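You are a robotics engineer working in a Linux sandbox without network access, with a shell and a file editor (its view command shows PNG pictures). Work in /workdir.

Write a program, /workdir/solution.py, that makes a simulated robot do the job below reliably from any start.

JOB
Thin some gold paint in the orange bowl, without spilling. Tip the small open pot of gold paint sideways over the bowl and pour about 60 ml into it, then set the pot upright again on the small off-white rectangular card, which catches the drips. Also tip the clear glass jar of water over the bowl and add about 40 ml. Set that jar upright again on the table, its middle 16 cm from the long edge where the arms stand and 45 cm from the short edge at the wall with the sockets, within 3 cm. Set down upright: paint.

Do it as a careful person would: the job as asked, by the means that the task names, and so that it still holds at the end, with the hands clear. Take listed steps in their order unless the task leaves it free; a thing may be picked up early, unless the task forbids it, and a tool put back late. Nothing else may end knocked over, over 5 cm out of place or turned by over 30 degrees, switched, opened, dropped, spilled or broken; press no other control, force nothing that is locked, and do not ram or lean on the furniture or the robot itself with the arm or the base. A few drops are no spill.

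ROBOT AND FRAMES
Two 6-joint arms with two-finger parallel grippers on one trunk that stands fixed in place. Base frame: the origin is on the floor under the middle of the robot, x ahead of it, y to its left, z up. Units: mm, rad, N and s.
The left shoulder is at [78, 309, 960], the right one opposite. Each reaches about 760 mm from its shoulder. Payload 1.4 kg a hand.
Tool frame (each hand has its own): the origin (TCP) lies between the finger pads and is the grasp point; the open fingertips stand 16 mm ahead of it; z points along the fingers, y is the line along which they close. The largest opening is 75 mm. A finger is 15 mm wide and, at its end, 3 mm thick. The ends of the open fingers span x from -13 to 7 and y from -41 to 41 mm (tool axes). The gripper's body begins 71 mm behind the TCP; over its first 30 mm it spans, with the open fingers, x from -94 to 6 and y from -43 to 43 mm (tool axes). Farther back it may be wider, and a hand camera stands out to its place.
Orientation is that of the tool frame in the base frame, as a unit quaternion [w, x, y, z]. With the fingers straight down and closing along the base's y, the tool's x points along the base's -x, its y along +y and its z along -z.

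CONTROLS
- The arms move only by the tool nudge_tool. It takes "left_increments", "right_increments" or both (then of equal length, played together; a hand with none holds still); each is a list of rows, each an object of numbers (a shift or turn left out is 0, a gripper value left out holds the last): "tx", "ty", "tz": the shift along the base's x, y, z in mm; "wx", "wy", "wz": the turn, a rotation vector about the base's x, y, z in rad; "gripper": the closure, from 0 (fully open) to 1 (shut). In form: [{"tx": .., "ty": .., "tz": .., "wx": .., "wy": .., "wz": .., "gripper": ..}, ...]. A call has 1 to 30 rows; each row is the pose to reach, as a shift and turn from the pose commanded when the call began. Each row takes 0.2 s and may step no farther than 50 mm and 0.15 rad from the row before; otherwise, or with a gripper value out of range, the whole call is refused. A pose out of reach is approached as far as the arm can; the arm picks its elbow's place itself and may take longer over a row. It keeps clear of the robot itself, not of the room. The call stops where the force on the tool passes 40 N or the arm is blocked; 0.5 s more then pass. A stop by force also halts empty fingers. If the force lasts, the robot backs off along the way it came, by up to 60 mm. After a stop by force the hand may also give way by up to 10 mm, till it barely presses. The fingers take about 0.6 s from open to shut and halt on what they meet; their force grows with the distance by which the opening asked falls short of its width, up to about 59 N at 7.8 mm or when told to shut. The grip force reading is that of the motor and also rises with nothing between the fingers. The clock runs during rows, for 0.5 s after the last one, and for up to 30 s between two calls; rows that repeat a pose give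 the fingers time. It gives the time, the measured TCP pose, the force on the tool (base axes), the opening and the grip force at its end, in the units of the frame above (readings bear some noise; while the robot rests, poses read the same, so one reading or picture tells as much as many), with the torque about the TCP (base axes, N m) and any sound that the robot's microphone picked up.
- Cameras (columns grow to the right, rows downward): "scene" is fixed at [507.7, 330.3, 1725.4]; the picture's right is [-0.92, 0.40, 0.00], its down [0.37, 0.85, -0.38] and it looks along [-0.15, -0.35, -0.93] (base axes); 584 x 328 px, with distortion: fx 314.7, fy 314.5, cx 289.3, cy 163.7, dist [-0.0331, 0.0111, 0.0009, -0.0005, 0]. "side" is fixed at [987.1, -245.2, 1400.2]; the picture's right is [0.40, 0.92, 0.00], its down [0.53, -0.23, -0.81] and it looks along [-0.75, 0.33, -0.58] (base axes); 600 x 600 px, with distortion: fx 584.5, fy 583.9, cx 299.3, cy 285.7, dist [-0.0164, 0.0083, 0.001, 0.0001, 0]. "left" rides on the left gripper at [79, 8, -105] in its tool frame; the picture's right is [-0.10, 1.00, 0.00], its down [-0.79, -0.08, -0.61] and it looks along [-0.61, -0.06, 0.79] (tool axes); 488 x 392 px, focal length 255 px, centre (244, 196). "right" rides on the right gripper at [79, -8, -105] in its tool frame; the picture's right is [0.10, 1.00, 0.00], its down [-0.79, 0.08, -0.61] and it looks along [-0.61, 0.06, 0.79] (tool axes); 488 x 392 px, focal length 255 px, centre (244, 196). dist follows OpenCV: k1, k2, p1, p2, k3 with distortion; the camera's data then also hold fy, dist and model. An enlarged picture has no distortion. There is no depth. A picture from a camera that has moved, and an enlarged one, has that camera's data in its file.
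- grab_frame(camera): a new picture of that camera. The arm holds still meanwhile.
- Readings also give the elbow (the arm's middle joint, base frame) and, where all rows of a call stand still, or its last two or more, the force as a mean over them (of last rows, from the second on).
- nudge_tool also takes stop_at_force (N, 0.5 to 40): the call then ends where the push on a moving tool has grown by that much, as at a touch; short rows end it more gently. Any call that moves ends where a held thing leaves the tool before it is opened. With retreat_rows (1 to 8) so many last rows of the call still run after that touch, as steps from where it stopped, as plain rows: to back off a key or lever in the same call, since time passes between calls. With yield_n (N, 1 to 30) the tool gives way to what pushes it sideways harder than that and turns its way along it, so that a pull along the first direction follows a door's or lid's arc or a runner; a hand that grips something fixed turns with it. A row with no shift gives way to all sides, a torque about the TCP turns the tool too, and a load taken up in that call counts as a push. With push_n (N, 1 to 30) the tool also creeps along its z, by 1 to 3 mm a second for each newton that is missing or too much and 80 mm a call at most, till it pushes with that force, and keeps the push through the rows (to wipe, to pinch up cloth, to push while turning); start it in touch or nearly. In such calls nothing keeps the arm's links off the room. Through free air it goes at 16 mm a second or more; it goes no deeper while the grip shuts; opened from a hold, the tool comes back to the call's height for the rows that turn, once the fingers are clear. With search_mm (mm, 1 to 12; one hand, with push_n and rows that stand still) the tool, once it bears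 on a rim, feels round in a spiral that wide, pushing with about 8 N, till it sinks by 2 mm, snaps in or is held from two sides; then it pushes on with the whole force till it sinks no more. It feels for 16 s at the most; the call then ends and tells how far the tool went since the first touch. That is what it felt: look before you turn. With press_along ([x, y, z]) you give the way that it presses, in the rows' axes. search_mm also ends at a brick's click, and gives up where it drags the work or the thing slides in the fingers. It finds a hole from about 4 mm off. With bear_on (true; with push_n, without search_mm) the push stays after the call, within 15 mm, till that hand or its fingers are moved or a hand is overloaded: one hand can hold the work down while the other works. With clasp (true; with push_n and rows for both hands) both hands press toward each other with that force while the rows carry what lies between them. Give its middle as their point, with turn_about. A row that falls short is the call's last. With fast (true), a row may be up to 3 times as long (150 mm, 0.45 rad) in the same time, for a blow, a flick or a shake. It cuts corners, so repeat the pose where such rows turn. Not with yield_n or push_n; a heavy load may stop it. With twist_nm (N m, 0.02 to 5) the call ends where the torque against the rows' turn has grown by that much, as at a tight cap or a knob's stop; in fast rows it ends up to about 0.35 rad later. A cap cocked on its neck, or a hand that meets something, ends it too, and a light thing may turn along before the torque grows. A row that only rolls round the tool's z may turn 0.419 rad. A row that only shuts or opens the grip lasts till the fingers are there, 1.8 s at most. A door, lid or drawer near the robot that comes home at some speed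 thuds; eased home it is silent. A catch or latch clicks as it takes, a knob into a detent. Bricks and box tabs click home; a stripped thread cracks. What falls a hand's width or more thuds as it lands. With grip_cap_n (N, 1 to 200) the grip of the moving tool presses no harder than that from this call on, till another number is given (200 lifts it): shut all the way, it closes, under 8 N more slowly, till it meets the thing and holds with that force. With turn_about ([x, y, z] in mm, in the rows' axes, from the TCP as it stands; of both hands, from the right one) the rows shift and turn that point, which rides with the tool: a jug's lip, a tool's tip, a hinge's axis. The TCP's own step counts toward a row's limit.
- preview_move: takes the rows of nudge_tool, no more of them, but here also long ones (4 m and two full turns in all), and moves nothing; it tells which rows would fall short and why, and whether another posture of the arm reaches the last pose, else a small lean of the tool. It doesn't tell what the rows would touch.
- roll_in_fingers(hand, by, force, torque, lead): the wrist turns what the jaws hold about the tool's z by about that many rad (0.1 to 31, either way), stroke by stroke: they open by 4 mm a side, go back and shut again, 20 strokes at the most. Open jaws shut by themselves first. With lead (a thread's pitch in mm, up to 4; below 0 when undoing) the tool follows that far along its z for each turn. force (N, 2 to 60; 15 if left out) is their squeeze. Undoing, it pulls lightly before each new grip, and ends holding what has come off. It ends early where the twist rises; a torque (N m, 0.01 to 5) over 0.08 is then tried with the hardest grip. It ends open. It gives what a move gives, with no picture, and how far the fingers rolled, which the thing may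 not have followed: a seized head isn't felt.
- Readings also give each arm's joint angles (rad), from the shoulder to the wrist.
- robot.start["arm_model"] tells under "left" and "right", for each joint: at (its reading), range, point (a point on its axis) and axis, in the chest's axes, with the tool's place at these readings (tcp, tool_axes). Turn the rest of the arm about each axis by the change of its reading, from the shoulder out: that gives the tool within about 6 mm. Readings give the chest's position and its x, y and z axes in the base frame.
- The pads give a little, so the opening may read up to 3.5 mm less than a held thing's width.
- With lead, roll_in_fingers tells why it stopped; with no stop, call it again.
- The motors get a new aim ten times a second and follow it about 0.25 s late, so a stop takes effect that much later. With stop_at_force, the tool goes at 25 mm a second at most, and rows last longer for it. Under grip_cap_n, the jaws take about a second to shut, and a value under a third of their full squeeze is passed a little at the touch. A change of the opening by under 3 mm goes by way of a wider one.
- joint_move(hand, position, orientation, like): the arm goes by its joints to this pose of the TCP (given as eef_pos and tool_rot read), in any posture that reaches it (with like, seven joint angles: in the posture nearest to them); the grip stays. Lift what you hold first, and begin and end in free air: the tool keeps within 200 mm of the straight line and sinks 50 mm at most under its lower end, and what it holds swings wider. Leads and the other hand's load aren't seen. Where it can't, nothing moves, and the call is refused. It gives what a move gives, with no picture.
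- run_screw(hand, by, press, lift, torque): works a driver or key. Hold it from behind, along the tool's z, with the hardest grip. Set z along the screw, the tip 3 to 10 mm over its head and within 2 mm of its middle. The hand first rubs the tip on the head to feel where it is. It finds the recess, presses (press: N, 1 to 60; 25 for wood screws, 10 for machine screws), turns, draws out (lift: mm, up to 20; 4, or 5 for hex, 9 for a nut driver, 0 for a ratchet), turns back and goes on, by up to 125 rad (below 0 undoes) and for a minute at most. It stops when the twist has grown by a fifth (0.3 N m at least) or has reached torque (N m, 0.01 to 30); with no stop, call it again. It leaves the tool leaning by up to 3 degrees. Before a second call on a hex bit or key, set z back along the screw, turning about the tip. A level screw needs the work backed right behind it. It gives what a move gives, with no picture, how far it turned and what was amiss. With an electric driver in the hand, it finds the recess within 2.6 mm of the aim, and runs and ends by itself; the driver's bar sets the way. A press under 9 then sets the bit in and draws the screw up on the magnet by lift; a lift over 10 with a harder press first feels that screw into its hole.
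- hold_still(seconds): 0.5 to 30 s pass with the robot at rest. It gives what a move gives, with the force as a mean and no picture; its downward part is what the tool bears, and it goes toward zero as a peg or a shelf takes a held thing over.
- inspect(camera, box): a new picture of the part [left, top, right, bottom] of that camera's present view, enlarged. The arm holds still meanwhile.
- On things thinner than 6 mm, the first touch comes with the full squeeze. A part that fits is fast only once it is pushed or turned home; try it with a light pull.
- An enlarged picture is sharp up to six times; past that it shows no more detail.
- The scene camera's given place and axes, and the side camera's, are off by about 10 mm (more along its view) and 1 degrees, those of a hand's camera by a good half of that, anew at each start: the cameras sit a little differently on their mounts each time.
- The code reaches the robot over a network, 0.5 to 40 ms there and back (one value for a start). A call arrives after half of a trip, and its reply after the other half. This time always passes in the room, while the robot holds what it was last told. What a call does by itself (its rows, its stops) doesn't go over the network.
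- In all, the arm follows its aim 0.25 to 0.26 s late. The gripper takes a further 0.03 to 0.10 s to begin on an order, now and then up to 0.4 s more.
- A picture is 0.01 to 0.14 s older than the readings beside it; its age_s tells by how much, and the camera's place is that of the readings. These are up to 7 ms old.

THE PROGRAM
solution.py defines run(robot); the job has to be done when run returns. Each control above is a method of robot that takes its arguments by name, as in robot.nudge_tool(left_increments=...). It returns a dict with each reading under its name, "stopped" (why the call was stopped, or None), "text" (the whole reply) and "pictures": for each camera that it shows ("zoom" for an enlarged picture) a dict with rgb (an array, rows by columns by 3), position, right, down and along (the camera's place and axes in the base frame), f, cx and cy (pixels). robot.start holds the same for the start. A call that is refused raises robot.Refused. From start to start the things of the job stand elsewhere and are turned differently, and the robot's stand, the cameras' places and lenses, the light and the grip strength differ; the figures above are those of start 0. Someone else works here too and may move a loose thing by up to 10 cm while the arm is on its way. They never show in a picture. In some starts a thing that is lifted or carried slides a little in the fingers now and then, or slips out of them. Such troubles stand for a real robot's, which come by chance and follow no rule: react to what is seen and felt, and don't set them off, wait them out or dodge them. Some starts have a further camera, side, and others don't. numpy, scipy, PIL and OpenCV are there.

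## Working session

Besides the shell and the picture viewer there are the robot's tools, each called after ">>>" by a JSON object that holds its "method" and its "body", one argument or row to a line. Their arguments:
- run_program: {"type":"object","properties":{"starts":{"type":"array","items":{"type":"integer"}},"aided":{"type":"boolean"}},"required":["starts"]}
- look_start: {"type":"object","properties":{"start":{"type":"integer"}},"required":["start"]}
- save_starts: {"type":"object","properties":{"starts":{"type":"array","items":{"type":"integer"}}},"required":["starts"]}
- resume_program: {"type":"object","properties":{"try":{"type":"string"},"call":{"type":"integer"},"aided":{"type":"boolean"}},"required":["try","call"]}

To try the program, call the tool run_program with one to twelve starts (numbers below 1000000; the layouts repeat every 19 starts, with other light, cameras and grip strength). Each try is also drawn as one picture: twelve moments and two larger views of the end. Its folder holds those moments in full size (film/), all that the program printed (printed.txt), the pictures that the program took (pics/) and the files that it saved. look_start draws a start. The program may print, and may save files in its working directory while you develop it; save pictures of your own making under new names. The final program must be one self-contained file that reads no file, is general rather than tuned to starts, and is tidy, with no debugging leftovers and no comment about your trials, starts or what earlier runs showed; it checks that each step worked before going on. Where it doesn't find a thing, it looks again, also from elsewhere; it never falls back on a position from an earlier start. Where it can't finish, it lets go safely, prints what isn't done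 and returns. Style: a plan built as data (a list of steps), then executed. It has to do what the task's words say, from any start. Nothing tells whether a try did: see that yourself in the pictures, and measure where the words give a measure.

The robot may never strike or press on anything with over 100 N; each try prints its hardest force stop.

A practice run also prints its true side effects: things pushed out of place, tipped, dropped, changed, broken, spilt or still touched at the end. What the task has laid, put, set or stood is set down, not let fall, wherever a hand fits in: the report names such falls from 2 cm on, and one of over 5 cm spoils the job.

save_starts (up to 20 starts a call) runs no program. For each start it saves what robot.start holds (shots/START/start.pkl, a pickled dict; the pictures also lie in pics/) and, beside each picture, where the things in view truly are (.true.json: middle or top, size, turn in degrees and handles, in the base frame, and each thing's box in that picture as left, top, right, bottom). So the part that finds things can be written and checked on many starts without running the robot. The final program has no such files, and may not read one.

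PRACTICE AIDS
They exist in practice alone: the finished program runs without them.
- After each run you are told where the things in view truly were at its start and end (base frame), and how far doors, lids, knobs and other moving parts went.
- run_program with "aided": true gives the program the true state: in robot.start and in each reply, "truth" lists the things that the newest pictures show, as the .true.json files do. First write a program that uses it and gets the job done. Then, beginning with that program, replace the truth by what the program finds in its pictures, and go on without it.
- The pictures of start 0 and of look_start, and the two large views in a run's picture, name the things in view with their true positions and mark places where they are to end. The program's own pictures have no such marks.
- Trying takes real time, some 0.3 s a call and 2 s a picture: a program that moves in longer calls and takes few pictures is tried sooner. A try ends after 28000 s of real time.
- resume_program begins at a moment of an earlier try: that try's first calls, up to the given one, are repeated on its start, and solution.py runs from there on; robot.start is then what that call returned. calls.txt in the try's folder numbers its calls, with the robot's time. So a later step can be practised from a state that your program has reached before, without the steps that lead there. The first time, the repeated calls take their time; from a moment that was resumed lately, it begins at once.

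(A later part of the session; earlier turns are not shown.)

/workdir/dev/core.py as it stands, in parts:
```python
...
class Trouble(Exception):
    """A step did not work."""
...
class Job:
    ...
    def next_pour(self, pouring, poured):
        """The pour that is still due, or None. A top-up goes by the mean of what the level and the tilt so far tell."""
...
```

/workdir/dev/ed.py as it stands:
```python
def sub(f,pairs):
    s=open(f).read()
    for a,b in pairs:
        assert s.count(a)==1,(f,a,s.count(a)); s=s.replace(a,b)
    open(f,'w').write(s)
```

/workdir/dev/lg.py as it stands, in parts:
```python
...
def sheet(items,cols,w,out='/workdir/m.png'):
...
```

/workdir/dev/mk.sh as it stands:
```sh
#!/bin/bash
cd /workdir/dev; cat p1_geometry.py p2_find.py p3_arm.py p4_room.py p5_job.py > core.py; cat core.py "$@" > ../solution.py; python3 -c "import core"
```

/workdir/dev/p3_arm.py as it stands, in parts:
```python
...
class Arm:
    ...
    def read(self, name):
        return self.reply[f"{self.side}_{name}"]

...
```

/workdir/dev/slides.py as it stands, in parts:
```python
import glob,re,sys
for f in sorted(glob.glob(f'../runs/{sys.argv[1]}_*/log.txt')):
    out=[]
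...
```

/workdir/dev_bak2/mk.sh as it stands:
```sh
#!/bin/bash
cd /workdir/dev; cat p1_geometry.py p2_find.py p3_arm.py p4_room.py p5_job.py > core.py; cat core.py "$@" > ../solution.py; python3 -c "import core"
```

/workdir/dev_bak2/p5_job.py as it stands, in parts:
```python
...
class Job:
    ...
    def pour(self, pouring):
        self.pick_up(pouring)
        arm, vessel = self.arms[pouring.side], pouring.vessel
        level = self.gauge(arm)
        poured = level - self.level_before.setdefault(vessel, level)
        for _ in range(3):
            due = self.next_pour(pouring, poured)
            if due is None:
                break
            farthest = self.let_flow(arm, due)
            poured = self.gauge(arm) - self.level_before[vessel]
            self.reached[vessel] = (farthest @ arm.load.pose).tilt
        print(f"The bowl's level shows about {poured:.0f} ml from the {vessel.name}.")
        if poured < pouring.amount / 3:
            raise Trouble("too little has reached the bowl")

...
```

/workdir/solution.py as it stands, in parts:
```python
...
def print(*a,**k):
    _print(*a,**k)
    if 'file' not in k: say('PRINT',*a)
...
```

View /workdir/m.png

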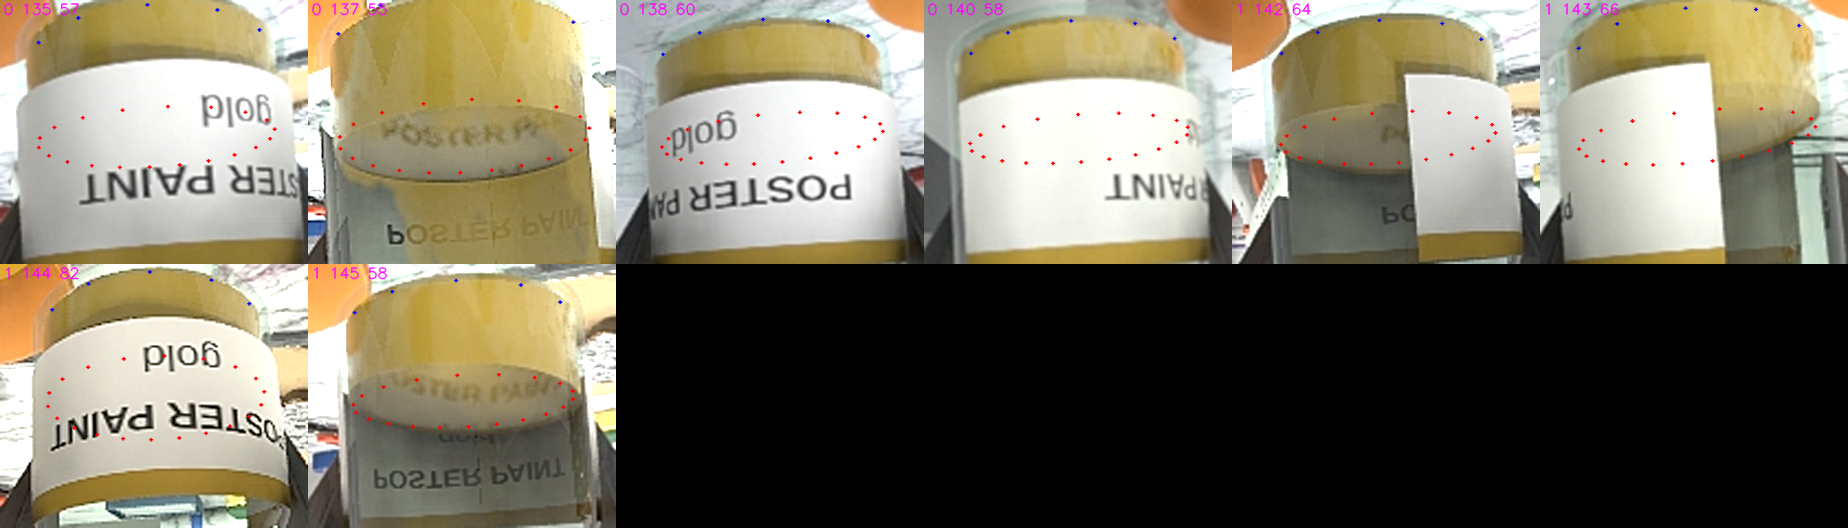

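```bash
cd /workdir/dev; ./mk.sh; cmp core.py ../solution.py && wc ../solution.py; grep -n -i -E "truth|open\(|pickle|import |start [0-9]|trial|earlier|debug" ../solution.py; sed -n '1006,$p' ../solution.py
```

```text
 1418  7627 65423 ../solution.py
8:import copy
9:from typing import Callable, NamedTuple
11:import cv2
12:import numpy as np
13:from scipy.optimize import least_squares
14:from scipy.spatial.transform import Rotation
# ---------------------------------------------------------------- the job

class Pouring(NamedTuple):
    """How a vessel is poured."""
    side: str
    vessel: Thing
    amount: float       # ml
    weights: tuple      # N, before and after the pour
    lip: float          # the mouth's radius
    lead: float         # how far the lip is held past the bowl's middle
    tilt: float         # the tilt that lets the amount out
    ml_per_tilt: float
    rate: float         # rad/s of tipping
    hold: float         # s at the full tilt
    gauge: Callable     # reads a level, in ml, that rises by what is poured


JAR_SPOT = {"front": 160.0, "wall": 450.0}
LOOK_TILT, BRINK_TILT = 45 * DEG, 52 * DEG
TOP_UP_LEAD = 27.0
HIGHEST_HOLD = GRASP.p[2] + 13


class Job:
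    """The steps of the job. Each checks its work and raises Trouble if it has not worked."""

    def __init__(self, robot):
        self.robot = robot
        self.calibration = Calibration()
        self.arms = {side: Arm(robot, side, self.calibration) for side in ("left", "right")}
        self.room = Room()
        self.table = None
        self.lean = np.zeros(6)
        self.doubted = {}
        self.taken_from = {}
        self.level_before = {}
        self.reached = {}

    # looking

    def travel(self, arm, goal):
        arm.follow(self.room.route(arm, goal))

    def park(self, arm):
        azimuth = {"left": 50, "right": -35}[arm.side] * DEG
        if arm.load is None:
            goal = Pose(at_height(arm.foot + 265 * heading(azimuth), 270), hand_axes(azimuth, 15 * DEG))
        else:
            goal = arm.holding(standing(arm.foot + 380 * heading(azimuth / 3), azimuth / 3, 150))
        if np.linalg.norm(goal.p - arm.pose.p) > 30:
            self.travel(arm, goal)

    def scene(self):
        """A sharp top view from the scene camera, with the arms out of the way."""
        for arm in self.arms.values():
            self.park(arm)
        whole = View(self.robot.grab_frame(camera="scene")["pictures"]["scene"])
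        corners = [np.array([i, j]) * 0.324 * whole.size for i in range(3) for j in range(3)]
        boxes = [np.r_[corner, corner + 0.352 * whole.size].astype(int).tolist() for corner in corners]
        top = top_view(whole, [View(self.robot.inspect(camera="scene", box=box)["pictures"]["zoom"]) for box in boxes])
        return top.placed(top.pose.moved(self.lean))

    def look_down(self, arm, place):
        self.travel(arm, self.room.overlook(arm, place))
        return arm.look(self.table)

    def note(self, view, things):
        """Enter those of the things that the view shows anywhere on the table."""
        for thing in things:
            found = search(view, thing, self.room.spots())
            if found is not None:
                self.room.places[thing] = found

    def hunt(self, thing):
        """Look for a thing that is not where it was: from above, then along the table with the free hands."""
        held = [arm.load.thing for arm in self.arms.values() if arm.load is not None]
        top = self.scene()
        self.room.places.pop(thing, None)
        self.note(top, [other for other in THINGS if other not in held])
        front = self.room.front
        along = np.cross(UP, front.inward)
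        for arm in self.arms.values():
            for aside in (-200, 0, 200):
                if thing not in self.room.places and arm.load is None:
                    reach = (arm.foot - front.point) @ along + aside
                    self.note(self.look_down(arm, front.point + 130 * front.inward + reach * along), [thing])
            self.park(arm)
        if thing not in self.room.places:
            raise Trouble(f"the {thing.name} is nowhere to be seen")

    def spot(self, view, thing):
        """The thing's pose in the view, at its known place or within a push from there, or None."""
        before = self.room.places[thing]
        near = fit(view, thing.parts, before, on_table(thing), 21)
        if near.score > thing.proof and apart(near.pose.p, before.p) < 14:
            return near.pose
        return search(view, thing, self.room.spots(before.p, 140))

    def glimpse(self, view, thing):
        """The thing's pose in a low view, or None if it seems to have been moved. Each place is doubted only once."""
        before = self.room.places[thing]
        near = fit(view, thing.parts, before, on_table(thing), 21)
        if near.score > 0.85 * thing.proof and apart(near.pose.p, before.p) < 14:
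            return near.pose
        if thing in self.doubted and apart(self.doubted[thing].p, before.p) < 6:
            return before
        self.doubted[thing] = before
        return None

    def locate(self, arm, thing):
        """Hold the empty hand over the thing and fix its place. Gives the view."""
        for _ in range(4):
            if thing not in self.room.places:
                self.hunt(thing)
            place = self.room.places[thing].p
            view = self.look_down(arm, place)
            found = self.spot(view, thing)
            if found is None:
                self.hunt(thing)
                continue
            self.room.places[thing] = found
            if apart(found.p, place) < 45:
                return view
        raise Trouble(f"the {thing.name} does not stay where it is seen")

    def check_hold(self, arm):
        """Make sure of the held vessel and of how it sits. Gives the view past it."""
        view = arm.look(self.table)
        if arm.grips(arm.load.thing):
            arm.look_at_load()
        if not self.holds_well(arm):
            raise Trouble(f"the {arm.load.thing.name} has slipped in the fingers")
        return arm.past_load(view)

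    @staticmethod
    def holds_well(arm):
        return arm.grips(arm.load.thing) and arm.load.pose.inverse().p[2] < HIGHEST_HOLD

    # handling

    def tip(self, arm, pouring, stance, start, end, rate, weight=None, rise=0.0):
        """Take the held vessel from one tilt to another, with its lip over the bowl."""
        count = max(2, int(np.ceil(abs(end - start) / rate / arm.ROW_TIME)))
        rows = zip(start + (end - start) * eased(count), np.linspace(0, rise, count + 1)[1:])
        arm.follow([self.room.tipped(arm, pouring, stance, tilt).shifted(lift * UP) for tilt, lift in rows], weight)

    def check_bowl(self, view):
        """Bring the bowl's place up to date. It must not have been moved."""
        found = self.spot(view, BOWL) or self.glimpse(view, BOWL)
        before = self.room.places.pop(BOWL)
        if found is not None:
            self.room.places[BOWL] = found
        if found is None or apart(found.p, before.p) > 14:
            raise Trouble("the bowl seems to have been moved")

    def gauge_bowl(self, arm):
        """The millilitres in the bowl, seen past the held vessel."""
        self.travel(arm, self.room.beside_bowl(arm))
        view = self.check_hold(arm)
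        return bowl_content(view, fit(view, BOWL.parts, self.room.places[BOWL], on_table(BOWL), 6).pose)

    def gauge_jar(self, arm):
        """The millilitres in the held jar, counted below zero, so that they rise with a pour as the bowl's do."""
        view = self.check_hold(arm)
        return -jar_content(view, arm.held)

    def aim_at_bowl(self, arm, pouring):
        """Hold the vessel over the bowl, tipped as far as it stays dry. Gives the stance."""
        stance = self.room.stance(arm, pouring)
        self.travel(arm, self.room.tipped(arm, pouring, stance, 0))
        arm.make_up_lag(0.5)
        self.tip(arm, pouring, stance, 0, LOOK_TILT, 18 * DEG)
        self.check_bowl(self.check_hold(arm))
        return stance

    def let_flow(self, arm, pouring):
        """Tip in one go, so that the stream leaves the lip cleanly, and back. Gives the hand's farthest pose."""
        stance = self.aim_at_bowl(arm, pouring)
        arm.make_up_lag(0.7)
        self.tip(arm, pouring, stance, LOOK_TILT, BRINK_TILT, 8 * DEG)
        asked = pouring.tilt + np.clip(BRINK_TILT - arm.held.tilt, -3 * DEG, 3 * DEG)
        self.tip(arm, pouring, stance, BRINK_TILT, asked, pouring.rate, pouring.weights[1])
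        arm.wait(pouring.hold)
        farthest, self.reached[pouring.vessel] = arm.pose, arm.held.tilt
        self.tip(arm, pouring, stance, asked, LOOK_TILT, 23 * DEG, rise=25)
        arm.wait(2)
        self.hold_upright(arm)
        arm.wait(3)
        return farthest

    def hold_upright(self, arm):
        arm.go(arm.holding(standing(arm.held.apply(GRASP.p), bearing(arm.held.R[:, 0]), CARRY_HEIGHT)), speed=60)

    def lower(self, arm, place, azimuth, floor):
        """Stand the held vessel on the place and take the hand away."""
        for height, lag_share in ((12, 0.3), (0, 0.6)):
            arm.make_up_lag(lag_share)
            arm.go(arm.holding(standing(place, azimuth, floor + height)), speed=25)
        self.release(arm)

    def release(self, arm):
        arm.bear(0.0)
        if arm.load is not None:
            self.room.places[arm.load.thing] = standing(arm.held.p, 0)
        arm.load = None
        arm.grip(0.0)
        arm.trim *= 0
        arm.go(backed(arm.pose, 75), speed=40)

    def jar_spot(self):
        """The place for the jar, measured from the table's two edges."""
        edges = (self.room.front, JAR_SPOT["front"]), (self.room.wall, JAR_SPOT["wall"])
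        return at_height(sum((edge.point @ edge.inward + distance * self.calibration.scale) * edge.inward
                             for edge, distance in edges), 0)

    # steps

    def survey(self):
        """Map the table, and find its long edge and the things on it."""
        top = self.scene()
        lean = TableMap(top).lean([arm.first_view for arm in self.arms.values()])
        self.lean = self.lean + lean
        top = top.placed(top.pose.moved(lean))
        self.table = TableMap(top)
        turns = np.arange(-12, 12.1, 0.5) * DEG
        self.room.front = table_edge(top, at_height((380, -100), 0), heading(0), 190, 900, turns)
        if self.room.front is None:
            raise Trouble("the table's long edge is not to be seen")
        self.note(top, THINGS)

    def find_wall(self):
        """Find the table's short edge with the right hand's camera; two views must agree."""
        arm, front = self.arms["right"], self.room.front
        inward = np.cross(UP, front.inward)
        arm.look(self.table)
        seen = []
        for azimuth, back in ((-65, 90), (-50, 110), (-75, 50), (-40, 70)):
            beside = front.point + ((arm.foot - front.point) @ inward - back) * inward
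            self.travel(arm, Pose(at_height(beside + 80 * front.inward, 235), hand_axes(azimuth * DEG, 25 * DEG)))
            edge = table_edge(arm.look(self.table), beside + 110 * front.inward - 300 * inward, inward, 220, 190, [0])
            if edge is not None:
                for other in seen:
                    if abs((edge.point - other.point) @ inward) < 18:
                        self.room.wall = Edge((edge.point + other.point) / 2, inward)
                        return self.park(arm)
                seen.append(edge)
        raise Trouble("the table's short edge is not to be seen")

    def find_bowl(self, side):
        self.locate(self.arms[side], BOWL)

    def pick_up(self, pouring):
        """Take the vessel from the side, watching it on the way, unless it is held already."""
        arm, vessel = self.arms[pouring.side], pouring.vessel
        if arm.load is not None:
            return
        self.locate(arm, vessel)
        place = self.room.places[vessel].p
        azimuth = self.room.grasp_azimuth(arm, vessel, place, GRASP)
        across = np.cross(UP, heading(azimuth))
        self.travel(arm, backed(standing(place, azimuth, 15) @ GRASP, 75))
        for distance, lag_share in ((50, 0.0), (28, 0.7), (0, 0.7)):
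            found = self.glimpse(arm.look(self.table), vessel)
            if found is None:
                raise Trouble(f"the {vessel.name} seems to have been moved")
            place = place + 0.7 * np.clip((found.p - place) @ across, -4, 4) * across
            arm.make_up_lag(lag_share)
            arm.go(backed(standing(place, azimuth) @ GRASP, distance), speed=35)
        arm.grip(1.0)
        if not arm.grips(vessel):
            raise Trouble(f"the fingers have not closed on the {vessel.name}")
        local = arm.pose.inverse() @ standing(place, azimuth)
        arm.load = Load(vessel, local.shifted([0, -local.apply(GRASP.p)[1], 0]))
        self.taken_from.setdefault(vessel, self.room.places.pop(vessel).p)
        self.check_hold(arm)
        arm.trim *= 0
        arm.bear(pouring.weights[vessel in self.reached])
        arm.go(arm.holding(standing(place, azimuth, CARRY_HEIGHT)), speed=60)
        self.check_hold(arm)

    def next_pour(self, pouring, poured):
        """The pour that is still due, or None. A top-up goes by the mean of what the level and the tilt so far tell."""
        if pouring.vessel not in self.reached:
            return pouring
        reached = self.reached[pouring.vessel]
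        by_level = min(pouring.amount - poured, pouring.amount / 2)
        by_tilt = (pouring.tilt - reached) * pouring.ml_per_tilt
        missing = (by_level + by_tilt) / 2
        if missing > pouring.amount / 8:
            return pouring._replace(tilt=reached + missing / pouring.ml_per_tilt, lead=TOP_UP_LEAD)
        return None

    def pour(self, pouring):
        """Pour, read the level, and top up while too much is missing."""
        self.pick_up(pouring)
        arm, vessel = self.arms[pouring.side], pouring.vessel
        if BOWL not in self.room.places:
            self.hunt(BOWL)
        level = pouring.gauge(self, arm)
        poured = level - self.level_before.setdefault(vessel, level)
        for _ in range(4):
            due = self.next_pour(pouring, poured)
            if due is None:
                print(f"The level shows about {poured:.0f} ml poured from the {vessel.name}.")
                return
            farthest = self.let_flow(arm, due)
            poured = pouring.gauge(self, arm) - self.level_before[vessel]
            self.reached[vessel] = (farthest @ arm.load.pose).tilt
        raise Trouble("too little has reached the bowl")

    def set_down(self, pouring, support):
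        """Stand the vessel on the support, or without one on the jar's spot, and look where it has come to stand."""
        self.pick_up(pouring)
        arm, vessel = self.arms[pouring.side], pouring.vessel
        floor = 0 if support is None else support.height
        for _ in range(4):
            if support is not None and support not in self.room.places:
                self.hunt(support)
            place = self.jar_spot() if support is None else self.room.places[support].p
            azimuth = self.room.grasp_azimuth(arm, vessel, place, arm.load.pose.inverse())
            arm.trim *= 0
            if support is None:
                break
            self.travel(arm, arm.holding(standing(place - 65 * heading(azimuth), azimuth, CARRY_HEIGHT)))
            if self.glimpse(self.check_hold(arm), support) is not None:
                break
            self.hunt(support)
        else:
            raise Trouble(f"the {support.name} does not stay where it is seen")
        self.travel(arm, arm.holding(standing(place, azimuth, floor + 30)))
        self.check_hold(arm)
        self.lower(arm, place, azimuth, floor)
        view = self.locate(arm, vessel)
        if support is not None:
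            self.room.places[support] = self.spot(view, support) or self.room.places[support]
            place = self.room.places[support].p
        if apart(self.room.places[vessel].p, place) > 14:
            raise Trouble(f"the {vessel.name} does not stand on its place")

    def rest(self, side):
        self.park(self.arms[side])

    # when a step has not worked

    def put_back(self, arm):
        place = self.taken_from[arm.load.thing]
        azimuth = self.room.grasp_azimuth(arm, arm.load.thing, place, arm.load.pose.inverse())
        self.travel(arm, arm.holding(standing(place, azimuth, 30)))
        self.lower(arm, place, azimuth, 0)

    def recover(self):
        """Hold a vessel upright, or put it back if the hold is poor; open a low, empty hand and draw it back."""
        for arm in self.arms.values():
            arm.wait(0.5)
            arm.trim *= 0
            if arm.load is not None and arm.read("finger_gap") > 25:
                self.hold_upright(arm)
                if not self.holds_well(arm):
                    self.put_back(arm)
            elif arm.load is not None or arm.pose.p[2] < TABLE_Z + 90:
                self.release(arm)

    def let_go(self):
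        """Stand held vessels back where they were taken from, and take the hands away."""
        for arm in self.arms.values():
            if arm.load is not None:
                self.put_back(arm)
            self.park(arm)


PAINT = Pouring("left", POT, amount=60, weights=(3.2, 2.5), lip=21, lead=12, tilt=81.2 * DEG, ml_per_tilt=2.6 / DEG,
                rate=8 * DEG, hold=5, gauge=Job.gauge_bowl)
WATER = Pouring("right", JAR, amount=40, weights=(3.0, 2.6), lip=32, lead=18, tilt=69.1 * DEG, ml_per_tilt=4.5 / DEG,
                rate=16 * DEG, hold=2, gauge=Job.gauge_jar)
PLAN = [
    ("look over the table", Job.survey),
    ("find the table's short edge", Job.find_wall),
    ("find the bowl for the paint", Job.find_bowl, "left"),
    ("pick up the paint pot", Job.pick_up, PAINT),
    ("pour 60 ml of paint into the bowl", Job.pour, PAINT),
    ("set the paint pot on the card", Job.set_down, PAINT, CARD),
    ("take the left hand away", Job.rest, "left"),
    ("find the bowl for the water", Job.find_bowl, "right"),
    ("pick up the water jar", Job.pick_up, WATER),
    ("pour 40 ml of water into the bowl", Job.pour, WATER),
    ("set the water jar on its spot", Job.set_down, WATER, None),
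    ("take the right hand away", Job.rest, "right"),
]
ATTEMPTS = 6


def attempt(job, name, step, *arguments):
    """Run a step. Tells whether it has worked; a picture or a pose that defeats the sums counts as trouble too."""
    try:
        step(job, *arguments)
        return True
    except (Trouble, job.robot.Refused, ArithmeticError, LookupError, ValueError, cv2.error) as trouble:
        print(f"Trouble in the step '{name}': {trouble}.")
        return False


def run(robot):
    job = Job(robot)
    for index, step in enumerate(PLAN):
        for _ in range(ATTEMPTS):
            if attempt(job, *step):
                break
            attempt(job, "recover", Job.recover)
        else:
            attempt(job, "let go", Job.let_go)
            print("Not done: " + "; ".join(name for name, *_ in PLAN[index:]) + ".")
            return
    print("Done.")
```

```bash
cd /workdir/dev; cat > e8.py <<'EOF'
from ed import sub
sub('p5_job.py',[
("""        self.doubted = {}
        self.taken_from = {}
        self.level_before = {}
        self.reached = {}

    # looking
""","""        self.doubted = {}           # by thing: the place at which a low view last missed it
        self.taken_from = {}        # by vessel: where it first stood
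        self.level_before = {}      # by vessel: its gauge's reading before the pour
        self.reached = {}           # by vessel: the farthest tilt so far

    # moving and looking
"""),
("""        for _ in range(4):
            due = self.next_pour(pouring, poured)
            if due is None:
                print(f"The level shows about {poured:.0f} ml poured from the {vessel.name}.")
                return
""","""        for _ in range(3):
            due = self.next_pour(pouring, poured)
            if due is None:
                break
"""),
("""        raise Trouble("too little has reached the bowl")
""","""        print(f"The level shows about {poured:.0f} ml poured from the {vessel.name}.")
        if poured < pouring.amount / 2:
            raise Trouble("too little has reached the bowl")
"""),
("Run a step. Tells whether it has worked; a picture or a pose that defeats the sums counts as trouble too.",
 "Run a step and tell whether it has worked. A computation that fails on its data counts as a failed step."),
])
EOF
python3 e8.py; ./mk.sh; cmp core.py ../solution.py && md5sum ../solution.py; cp ../solution.py ../dev_bak2/final_v1.py
```

```text
466eed599953fda2a509ca5f62dbd7ab  ../solution.py
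```

>>> {"method": "run_program", "body": {
  "starts": [146,147,148,149,150,151,152,153,154,155]
}}

```text
start 146: the program ran to its end; ended at 285 s after 126 calls; force stops 0; side effects: none; picture: runs/022_start146/film.png
truly, at the start (base frame, mm): poster paint jar middle [393.0, 129.0, 793.0], turned 62.0 degrees; bead bowl middle [421.0, -65.0, 775.0], turned 15.0 degrees; cardboard gift tag middle [527.0, 241.0, 751.0], turned 175.0 degrees; rinsing jar middle [356.0, -243.0, 795.0], turned 65.0 degrees; craft table front top [445.0, 70.0, 750.0], turned -90.0 degrees; lid middle [380.0, 220.0, 757.0], turned -90.0 degrees
truly, at the end (base frame, mm): poster paint jar middle [527.0, 241.0, 795.0], turned 97.0 degrees; bead bowl middle [421.0, -65.0, 775.0], turned 15.0 degrees; cardboard gift tag middle [527.0, 241.0, 751.0], turned 175.0 degrees; rinsing jar middle [480.0, -235.0, 795.0], turned 31.0 degrees; craft table front top [445.0, 70.0, 750.0], turned -90.0 degrees; lid middle [380.0, 220.0, 757.0], turned -90.0 degrees; socket switch middle [652.0, -658.0, 920.0], turned to 0.0 degrees (shut 0.0, open 16.0)
truly, parts that move: socket switch turns from 0 (shut) to 16 (open) degrees: 0 at the start, 0 to 0 on the way, 0 at the end; glue gun trigger turns from 0 (shut) to 16 (open) degrees: -0 at the start, -0 to -0 on the way, -0 at the end; glue gun stand turns from 0 (shut) to 135 (open) degrees: -0 at the start, -0 to -0 on the way, -0 at the end; glue gun switch slides from 0 (shut) to 9 (open) mm: -0 at the start, -0 to -0 on the way, -0 at the end
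The level shows about 59 ml poured from the paint pot.
The level shows about 40 ml poured from the water jar.
Done.

start 147: the program ran to its end; ended at 244 s after 110 calls; force stops 0; side effects: none; picture: runs/022_start147/film.png
truly, at the start (base frame, mm): poster paint jar middle [428.0, 214.0, 793.0], turned -33.0 degrees; bead bowl middle [441.0, 29.0, 775.0], turned -14.0 degrees; cardboard gift tag middle [474.0, 327.0, 751.0], turned 62.0 degrees; rinsing jar middle [322.0, -144.0, 795.0], turned 113.0 degrees; craft table front top [395.0, 120.0, 750.0], turned -90.0 degrees; lid middle [330.0, 270.0, 757.0], turned -90.0 degrees
truly, at the end (base frame, mm): poster paint jar middle [474.0, 327.0, 795.0], turned -9.0 degrees; bead bowl middle [441.0, 29.0, 775.0], turned -14.0 degrees; cardboard gift tag middle [474.0, 327.0, 751.0], turned 62.0 degrees; rinsing jar middle [429.0, -185.0, 795.0], turned 76.0 degrees; craft table front top [395.0, 120.0, 750.0], turned -90.0 degrees; lid middle [330.0, 270.0, 757.0], turned -90.0 degrees; socket switch middle [602.0, -608.0, 920.0], turned to 0.0 degrees (shut 0.0, open 16.0); glue gun plug middle [690.0, -607.0, 920.0], turned 180.0 degrees
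truly, parts that move: socket switch turns from 0 (shut) to 16 (open) degrees: 0 at the start, 0 to 0 on the way, 0 at the end; glue gun stand turns from 0 (shut) to 135 (open) degrees: -0 at the start, -0 to -0 on the way, -0 at the end; glue gun trigger turns from 0 (shut) to 16 (open) degrees: -0 at the start, -0 to -0 on the way, -0 at the end; glue gun switch slides from 0 (shut) to 9 (open) mm: -0 at the start, -0 to -0 on the way, -0 at the end
The level shows about 66 ml poured from the paint pot.
The level shows about 42 ml poured from the water jar.
Done.

start 148: the program ran to its end; ended at 283 s after 126 calls; force stops 0; side effects: none; picture: runs/022_start148/film.png
truly, at the start (base frame, mm): poster paint jar middle [512.0, 52.0, 793.0], turned -5.0 degrees; bead bowl middle [512.0, -87.0, 775.0], turned -69.0 degrees; cardboard gift tag middle [472.0, 263.0, 751.0], turned 0.0 degrees; rinsing jar middle [410.0, -266.0, 795.0], turned 162.0 degrees; craft table front top [445.0, 20.0, 750.0], turned -90.0 degrees; lid middle [380.0, 170.0, 757.0], turned -90.0 degrees
truly, at the end (base frame, mm): poster paint jar middle [475.0, 263.0, 795.0], turned 35.0 degrees; bead bowl middle [512.0, -87.0, 775.0], turned -69.0 degrees; cardboard gift tag middle [472.0, 263.0, 751.0], turned 0.0 degrees; rinsing jar middle [480.0, -284.0, 795.0], turned 143.0 degrees; craft table front top [445.0, 20.0, 750.0], turned -90.0 degrees; lid middle [380.0, 170.0, 757.0], turned -90.0 degrees
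truly, parts that move: socket switch turns from 0 (shut) to 16 (open) degrees: 0 at the start, 0 to 0 on the way, 0 at the end; glue gun trigger turns from 0 (shut) to 16 (open) degrees: -0 at the start, -0 to -0 on the way, -0 at the end; glue gun stand turns from 0 (shut) to 135 (open) degrees: -0 at the start, -0 to -0 on the way, -0 at the end; glue gun switch slides from 0 (shut) to 9 (open) mm: -0 at the start, -0 to -0 on the way, -0 at the end
The level shows about 54 ml poured from the paint pot.
The level shows about 40 ml poured from the water jar.
Done.

start 149: the program ran to its end; ended at 288 s after 125 calls; force stops 0; side effects: none; picture: runs/022_start149/film.png
truly, at the start (base frame, mm): poster paint jar middle [470.0, 69.0, 793.0], turned 108.0 degrees; bead bowl middle [570.0, -58.0, 775.0], turned 173.0 degrees; cardboard gift tag middle [522.0, 189.0, 751.0], turned -105.0 degrees; rinsing jar middle [388.0, -305.0, 795.0], turned -10.0 degrees; craft table front top [445.0, 70.0, 750.0], turned -90.0 degrees; lid middle [380.0, 220.0, 757.0], turned -90.0 degrees
truly, at the end (base frame, mm): poster paint jar middle [522.0, 186.0, 795.0], turned 119.0 degrees; bead bowl middle [570.0, -58.0, 775.0], turned 173.0 degrees; cardboard gift tag middle [522.0, 189.0, 751.0], turned -105.0 degrees; rinsing jar middle [478.0, -235.0, 795.0], turned 34.0 degrees; craft table front top [445.0, 70.0, 750.0], turned -90.0 degrees; lid middle [380.0, 220.0, 757.0], turned -90.0 degrees; socket switch middle [652.0, -658.0, 920.0], turned to 0.0 degrees (shut 0.0, open 16.0)
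truly, parts that move: socket switch turns from 0 (shut) to 16 (open) degrees: 0 at the start, 0 to 0 on the way, 0 at the end; glue gun switch slides from 0 (shut) to 9 (open) mm: -0 at the start, -0 to -0 on the way, -0 at the end; glue gun trigger turns from 0 (shut) to 16 (open) degrees: -0 at the start, -0 to -0 on the way, -0 at the end; glue gun stand turns from 0 (shut) to 135 (open) degrees: -0 at the start, -0 to -0 on the way, -0 at the end
The level shows about 55 ml poured from the paint pot.
The level shows about 39 ml poured from the water jar.
Done.

start 150: the program ran to its end; ended at 246 s after 111 calls; force stops 0; side effects: none; picture: runs/022_start150/film.png
truly, at the start (base frame, mm): poster paint jar middle [523.0, 133.0, 793.0], turned 50.0 degrees; bead bowl middle [460.0, -16.0, 775.0], turned 170.0 degrees; cardboard gift tag middle [478.0, 254.0, 751.0], turned 83.0 degrees; rinsing jar middle [405.0, -254.0, 795.0], turned 122.0 degrees; craft table front top [445.0, 70.0, 750.0], turned -90.0 degrees; lid middle [380.0, 220.0, 757.0], turned -90.0 degrees
truly, at the end (base frame, mm): poster paint jar middle [481.0, 252.0, 795.0], turned 69.0 degrees; bead bowl middle [460.0, -16.0, 775.0], turned 170.0 degrees; cardboard gift tag middle [478.0, 254.0, 751.0], turned 83.0 degrees; rinsing jar middle [480.0, -235.0, 795.0], turned 100.0 degrees; craft table front top [445.0, 70.0, 750.0], turned -90.0 degrees; lid middle [380.0, 220.0, 757.0], turned -90.0 degrees; socket switch middle [652.0, -658.0, 920.0], turned to 0.0 degrees (shut 0.0, open 16.0)
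truly, parts that move: socket switch turns from 0 (shut) to 16 (open) degrees: 0 at the start, 0 to 0 on the way, 0 at the end; glue gun trigger turns from 0 (shut) to 16 (open) degrees: -0 at the start, -0 to -0 on the way, -0 at the end; glue gun stand turns from 0 (shut) to 135 (open) degrees: -0 at the start, -0 to -0 on the way, -0 at the end; glue gun switch slides from 0 (shut) to 9 (open) mm: -0 at the start, -0 to -0 on the way, -0 at the end
The level shows about 59 ml poured from the paint pot.
The level shows about 44 ml poured from the water jar.
Done.

start 151: the program ran to its end; ended at 266 s after 112 calls; force stops 0; side effects: none; picture: runs/022_start151/film.png
truly, at the start (base frame, mm): poster paint jar middle [456.0, 44.0, 793.0], turned 132.0 degrees; bead bowl middle [604.0, -28.0, 775.0], turned -73.0 degrees; cardboard gift tag middle [555.0, 307.0, 751.0], turned 92.0 degrees; rinsing jar middle [404.0, -247.0, 795.0], turned 121.0 degrees; craft table front top [495.0, 70.0, 750.0], turned -90.0 degrees; lid middle [430.0, 220.0, 757.0], turned -90.0 degrees
truly, at the end (base frame, mm): poster paint jar middle [557.0, 306.0, 795.0], turned 166.0 degrees; bead bowl middle [604.0, -28.0, 775.0], turned -73.0 degrees; cardboard gift tag middle [555.0, 307.0, 751.0], turned 92.0 degrees; rinsing jar middle [531.0, -237.0, 795.0], turned 89.0 degrees; craft table front top [495.0, 70.0, 750.0], turned -90.0 degrees; lid middle [430.0, 220.0, 757.0], turned -90.0 degrees
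truly, parts that move: socket switch turns from 0 (shut) to 16 (open) degrees: 0 at the start, 0 to 0 on the way, 0 at the end; glue gun trigger turns from 0 (shut) to 16 (open) degrees: -0 at the start, -0 to -0 on the way, -0 at the end; glue gun stand turns from 0 (shut) to 135 (open) degrees: -0 at the start, -0 to -0 on the way, -0 at the end; glue gun switch slides from 0 (shut) to 9 (open) mm: -0 at the start, -0 to -0 on the way, -0 at the end
The level shows about 66 ml poured from the paint pot.
The level shows about 46 ml poured from the water jar.
Done.

start 152: the program ran to its end; ended at 301 s after 125 calls; force stops 0; side effects: none; picture: runs/022_start152/film.png
truly, at the start (base frame, mm): poster paint jar middle [506.0, 75.0, 793.0], turned 27.0 degrees; bead bowl middle [372.0, -78.0, 775.0], turned 0.0 degrees; cardboard gift tag middle [535.0, 270.0, 751.0], turned -113.0 degrees; rinsing jar middle [373.0, -270.0, 795.0], turned -104.0 degrees; craft table front top [445.0, 20.0, 750.0], turned -90.0 degrees; lid middle [380.0, 170.0, 757.0], turned -90.0 degrees
truly, at the end (base frame, mm): poster paint jar middle [536.0, 270.0, 795.0], turned 51.0 degrees; bead bowl middle [372.0, -78.0, 775.0], turned 0.0 degrees; cardboard gift tag middle [535.0, 270.0, 751.0], turned -113.0 degrees; rinsing jar middle [481.0, -273.0, 795.0], turned -146.0 degrees; craft table front top [445.0, 20.0, 750.0], turned -90.0 degrees; lid middle [380.0, 170.0, 757.0], turned -90.0 degrees
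truly, parts that move: socket switch turns from 0 (shut) to 16 (open) degrees: 0 at the start, 0 to 0 on the way, 0 at the end; glue gun trigger turns from 0 (shut) to 16 (open) degrees: -0 at the start, -0 to -0 on the way, -0 at the end; glue gun stand turns from 0 (shut) to 135 (open) degrees: -0 at the start, -0 to -0 on the way, -0 at the end; glue gun switch slides from 0 (shut) to 9 (open) mm: -0 at the start, -0 to -0 on the way, -0 at the end
The level shows about 66 ml poured from the paint pot.
The level shows about 41 ml poured from the water jar.
Done.

start 153: the program ran to its end; ended at 255 s after 112 calls; force stops 0; side effects: none; picture: runs/022_start153/film.png
truly, at the start (base frame, mm): poster paint jar middle [568.0, 73.0, 793.0], turned 158.0 degrees; bead bowl middle [535.0, -65.0, 775.0], turned 96.0 degrees; cardboard gift tag middle [574.0, 214.0, 751.0], turned 110.0 degrees; rinsing jar middle [410.0, -217.0, 795.0], turned 32.0 degrees; craft table front top [495.0, 70.0, 750.0], turned -90.0 degrees; lid middle [430.0, 220.0, 757.0], turned -90.0 degrees
truly, at the end (base frame, mm): poster paint jar middle [573.0, 212.0, 795.0], turned -171.0 degrees; bead bowl middle [535.0, -65.0, 775.0], turned 96.0 degrees; cardboard gift tag middle [574.0, 214.0, 751.0], turned 110.0 degrees; rinsing jar middle [532.0, -230.0, 795.0], turned 18.0 degrees; craft table front top [495.0, 70.0, 750.0], turned -90.0 degrees; lid middle [430.0, 220.0, 757.0], turned -90.0 degrees
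truly, parts that move: socket switch turns from 0 (shut) to 16 (open) degrees: 0 at the start, 0 to 0 on the way, 0 at the end; glue gun trigger turns from 0 (shut) to 16 (open) degrees: -0 at the start, -0 to -0 on the way, -0 at the end; glue gun stand turns from 0 (shut) to 135 (open) degrees: -0 at the start, -0 to -0 on the way, -0 at the end; glue gun switch slides from 0 (shut) to 9 (open) mm: -0 at the start, -0 to -0 on the way, -0 at the end
The level shows about 55 ml poured from the paint pot.
The level shows about 44 ml poured from the water jar.
Done.

start 154: the program ran to its end; ended at 248 s after 111 calls; force stops 0; side effects: none; picture: runs/022_start154/film.png
truly, at the start (base frame, mm): poster paint jar middle [446.0, 144.0, 793.0], turned 173.0 degrees; bead bowl middle [396.0, -10.0, 775.0], turned -107.0 degrees; cardboard gift tag middle [401.0, 359.0, 751.0], turned 43.0 degrees; rinsing jar middle [309.0, -177.0, 795.0], turned 24.0 degrees; craft table front top [395.0, 70.0, 750.0], turned -90.0 degrees; lid middle [330.0, 220.0, 757.0], turned -90.0 degrees
truly, at the end (base frame, mm): poster paint jar middle [401.0, 358.0, 795.0], turned -128.0 degrees; bead bowl middle [396.0, -10.0, 775.0], turned -107.0 degrees; cardboard gift tag middle [401.0, 359.0, 751.0], turned 43.0 degrees; rinsing jar middle [432.0, -235.0, 795.0], turned -35.0 degrees; craft table front top [395.0, 70.0, 750.0], turned -90.0 degrees; socket switch middle [602.0, -658.0, 920.0], turned to 0.0 degrees (shut 0.0, open 16.0); lid middle [330.0, 220.0, 757.0], turned -90.0 degrees
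truly, parts that move: socket switch turns from 0 (shut) to 16 (open) degrees: 0 at the start, 0 to 0 on the way, 0 at the end; glue gun switch slides from 0 (shut) to 9 (open) mm: -0 at the start, -0 to -0 on the way, -0 at the end; glue gun trigger turns from 0 (shut) to 16 (open) degrees: -0 at the start, -0 to -0 on the way, -0 at the end; glue gun stand turns from 0 (shut) to 135 (open) degrees: -0 at the start, -0 to -0 on the way, -0 at the end
The level shows about 60 ml poured from the paint pot.
The level shows about 36 ml poured from the water jar.
Done.

start 155: the program ran to its end; ended at 254 s after 112 calls; force stops 0; side effects: none; picture: runs/022_start155/film.png
truly, at the start (base frame, mm): poster paint jar middle [504.0, 88.0, 793.0], turned 29.0 degrees; bead bowl middle [514.0, -149.0, 775.0], turned 27.0 degrees; cardboard gift tag middle [543.0, 256.0, 751.0], turned 110.0 degrees; rinsing jar middle [382.0, -245.0, 795.0], turned -88.0 degrees; craft table front top [445.0, 20.0, 750.0], turned -90.0 degrees; lid middle [380.0, 170.0, 757.0], turned -90.0 degrees
truly, at the end (base frame, mm): poster paint jar middle [546.0, 255.0, 795.0], turned 49.0 degrees; bead bowl middle [514.0, -149.0, 775.0], turned 27.0 degrees; cardboard gift tag middle [543.0, 256.0, 751.0], turned 110.0 degrees; rinsing jar middle [480.0, -280.0, 795.0], turned -104.0 degrees; craft table front top [445.0, 20.0, 750.0], turned -90.0 degrees; lid middle [380.0, 170.0, 757.0], turned -90.0 degrees; socket switch middle [652.0, -708.0, 920.0], turned to 0.0 degrees (shut 0.0, open 16.0)
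truly, parts that move: socket switch turns from 0 (shut) to 16 (open) degrees: 0 at the start, 0 to 0 on the way, 0 at the end; glue gun trigger turns from 0 (shut) to 16 (open) degrees: -0 at the start, -0 to -0 on the way, -0 at the end; glue gun stand turns from 0 (shut) to 135 (open) degrees: -0 at the start, -0 to -0 on the way, -0 at the end; glue gun switch slides from 0 (shut) to 9 (open) mm: -0 at the start, -0 to -0 on the way, -0 at the end
The level shows about 54 ml poured from the paint pot.
The level shows about 42 ml poured from the water jar.
Done.
```

```bash
cd /workdir/runs; ls 022_start146 022_start146/film; ls 022_start146/pics | tail -8; sed -n 45,80p 022_start146/calls.txt | cut -c1-110; for s in 146 148 149 152; do echo $s $(grep -n "scene" 022_start$s/calls.txt | grep grab | cut -d: -f1); done
```

```text
022_start146:
calls.txt
film
film.png
pics
printed.txt
solution.py

022_start146/film:
00_0s.png
01_8s.png
02_58s.png
03_71s.png
04_89s.png
05_101s.png
06_125s.png
07_139s.png
08_191s.png
09_218s.png
10_260s.png
11_285s.png
138_zoom.json
138_zoom.png
140_right.json
140_right.png
141_zoom.json
141_zoom.png
149_right.json
149_right.png
45 102.9 s nudge_tool
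46 107.8 s nudge_tool
47 113.2 s hold_still
48 115.6 s nudge_tool
49 118.1 s hold_still
50 121.1 s nudge_tool
51 124.6 s hold_still
52 127.5 s nudge_tool
53 127.5 s grab_frame
54 129.3 s inspect
55 132.1 s nudge_tool
56 132.1 s grab_frame
57 133.9 s inspect
58 138.6 s nudge_tool
59 138.6 s grab_frame
60 138.7 s inspect
61 138.7 s inspect
62 138.7 s inspect
63 138.7 s inspect
64 138.7 s inspect
65 138.7 s inspect
66 138.8 s inspect
67 138.8 s inspect
68 138.8 s inspect
69 171.1 s nudge_tool
70 171.1 s grab_frame
71 173.0 s inspect
72 176.9 s nudge_tool
73 176.9 s grab_frame
74 178.5 s inspect
75 180.5 s nudge_tool
76 182.0 s nudge_tool
77 183.3 s nudge_tool
78 184.7 s nudge_tool
79 187.4 s nudge_tool
80 191.1 s nudge_tool
146
148
149
152
```

```bash
cd /workdir/dev; cat > t_end.py <<'EOF'
import sys,glob,cv2,numpy as np,re,os
from lg import sheet
items=[]
for d in sorted(glob.glob(f'../runs/{sys.argv[1]}_*')):
    s=d.split('start')[-1]
    left=sorted(glob.glob(d+'/pics/*_left.png')); right=sorted(glob.glob(d+'/pics/*_right.png'))
    end=sorted(glob.glob(d+'/film/*'))[-1]
    calls=open(d+'/calls.txt').read().split('\n'); names=[c.split()[-1] for c in calls if c]
    hunts=[i+1 for i in range(len(names)-9) if names[i]=='grab_frame' and all(n=='inspect' for n in names[i+1:i+10])]
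    print(s,'scene looks at calls',hunts,open(d+'/printed.txt').read().replace('\n',' | '))
    rd=lambda f:cv2.imread(f)[...,::-1].copy()
    e=rd(end); e=cv2.resize(e,(int(e.shape[1]*392/e.shape[0]),392)); x=(e.shape[1]-488)//2+40
    items+=[(s+' end',e[:,x:x+488].copy()),(s+' pot',rd(left[-1])),(s+' jar',rd(right[-1]))]
sheet(items,6,300)
EOF
python3 t_end.py 022
```

```text
146 scene looks at calls [3, 59] The level shows about 59 ml poured from the paint pot. | The level shows about 40 ml poured from the water jar. | Done. | 
147 scene looks at calls [2] The level shows about 66 ml poured from the paint pot. | The level shows about 42 ml poured from the water jar. | Done. | 
148 scene looks at calls [3, 59] The level shows about 54 ml poured from the paint pot. | The level shows about 40 ml poured from the water jar. | Done. | 
149 scene looks at calls [3] The level shows about 55 ml poured from the paint pot. | The level shows about 39 ml poured from the water jar. | Done. | 
150 scene looks at calls [3] The level shows about 59 ml poured from the paint pot. | The level shows about 44 ml poured from the water jar. | Done. | 
151 scene looks at calls [3] The level shows about 66 ml poured from the paint pot. | The level shows about 46 ml poured from the water jar. | Done. | 
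152 scene looks at calls [3, 22] The level shows about 66 ml poured from the paint pot. | The level shows about 41 ml poured from the water jar. | Done. | 
153 scene looks at calls [3] The level shows about 55 ml poured from the paint pot. | The level shows about 44 ml poured from the water jar. | Done. | 
154 scene looks at calls [3] The level shows about 60 ml poured from the paint pot. | The level shows about 36 ml poured from the water jar. | Done. | 
155 scene looks at calls [3] The level shows about 54 ml poured from the paint pot. | The level shows about 42 ml poured from the water jar. | Done. | 
```

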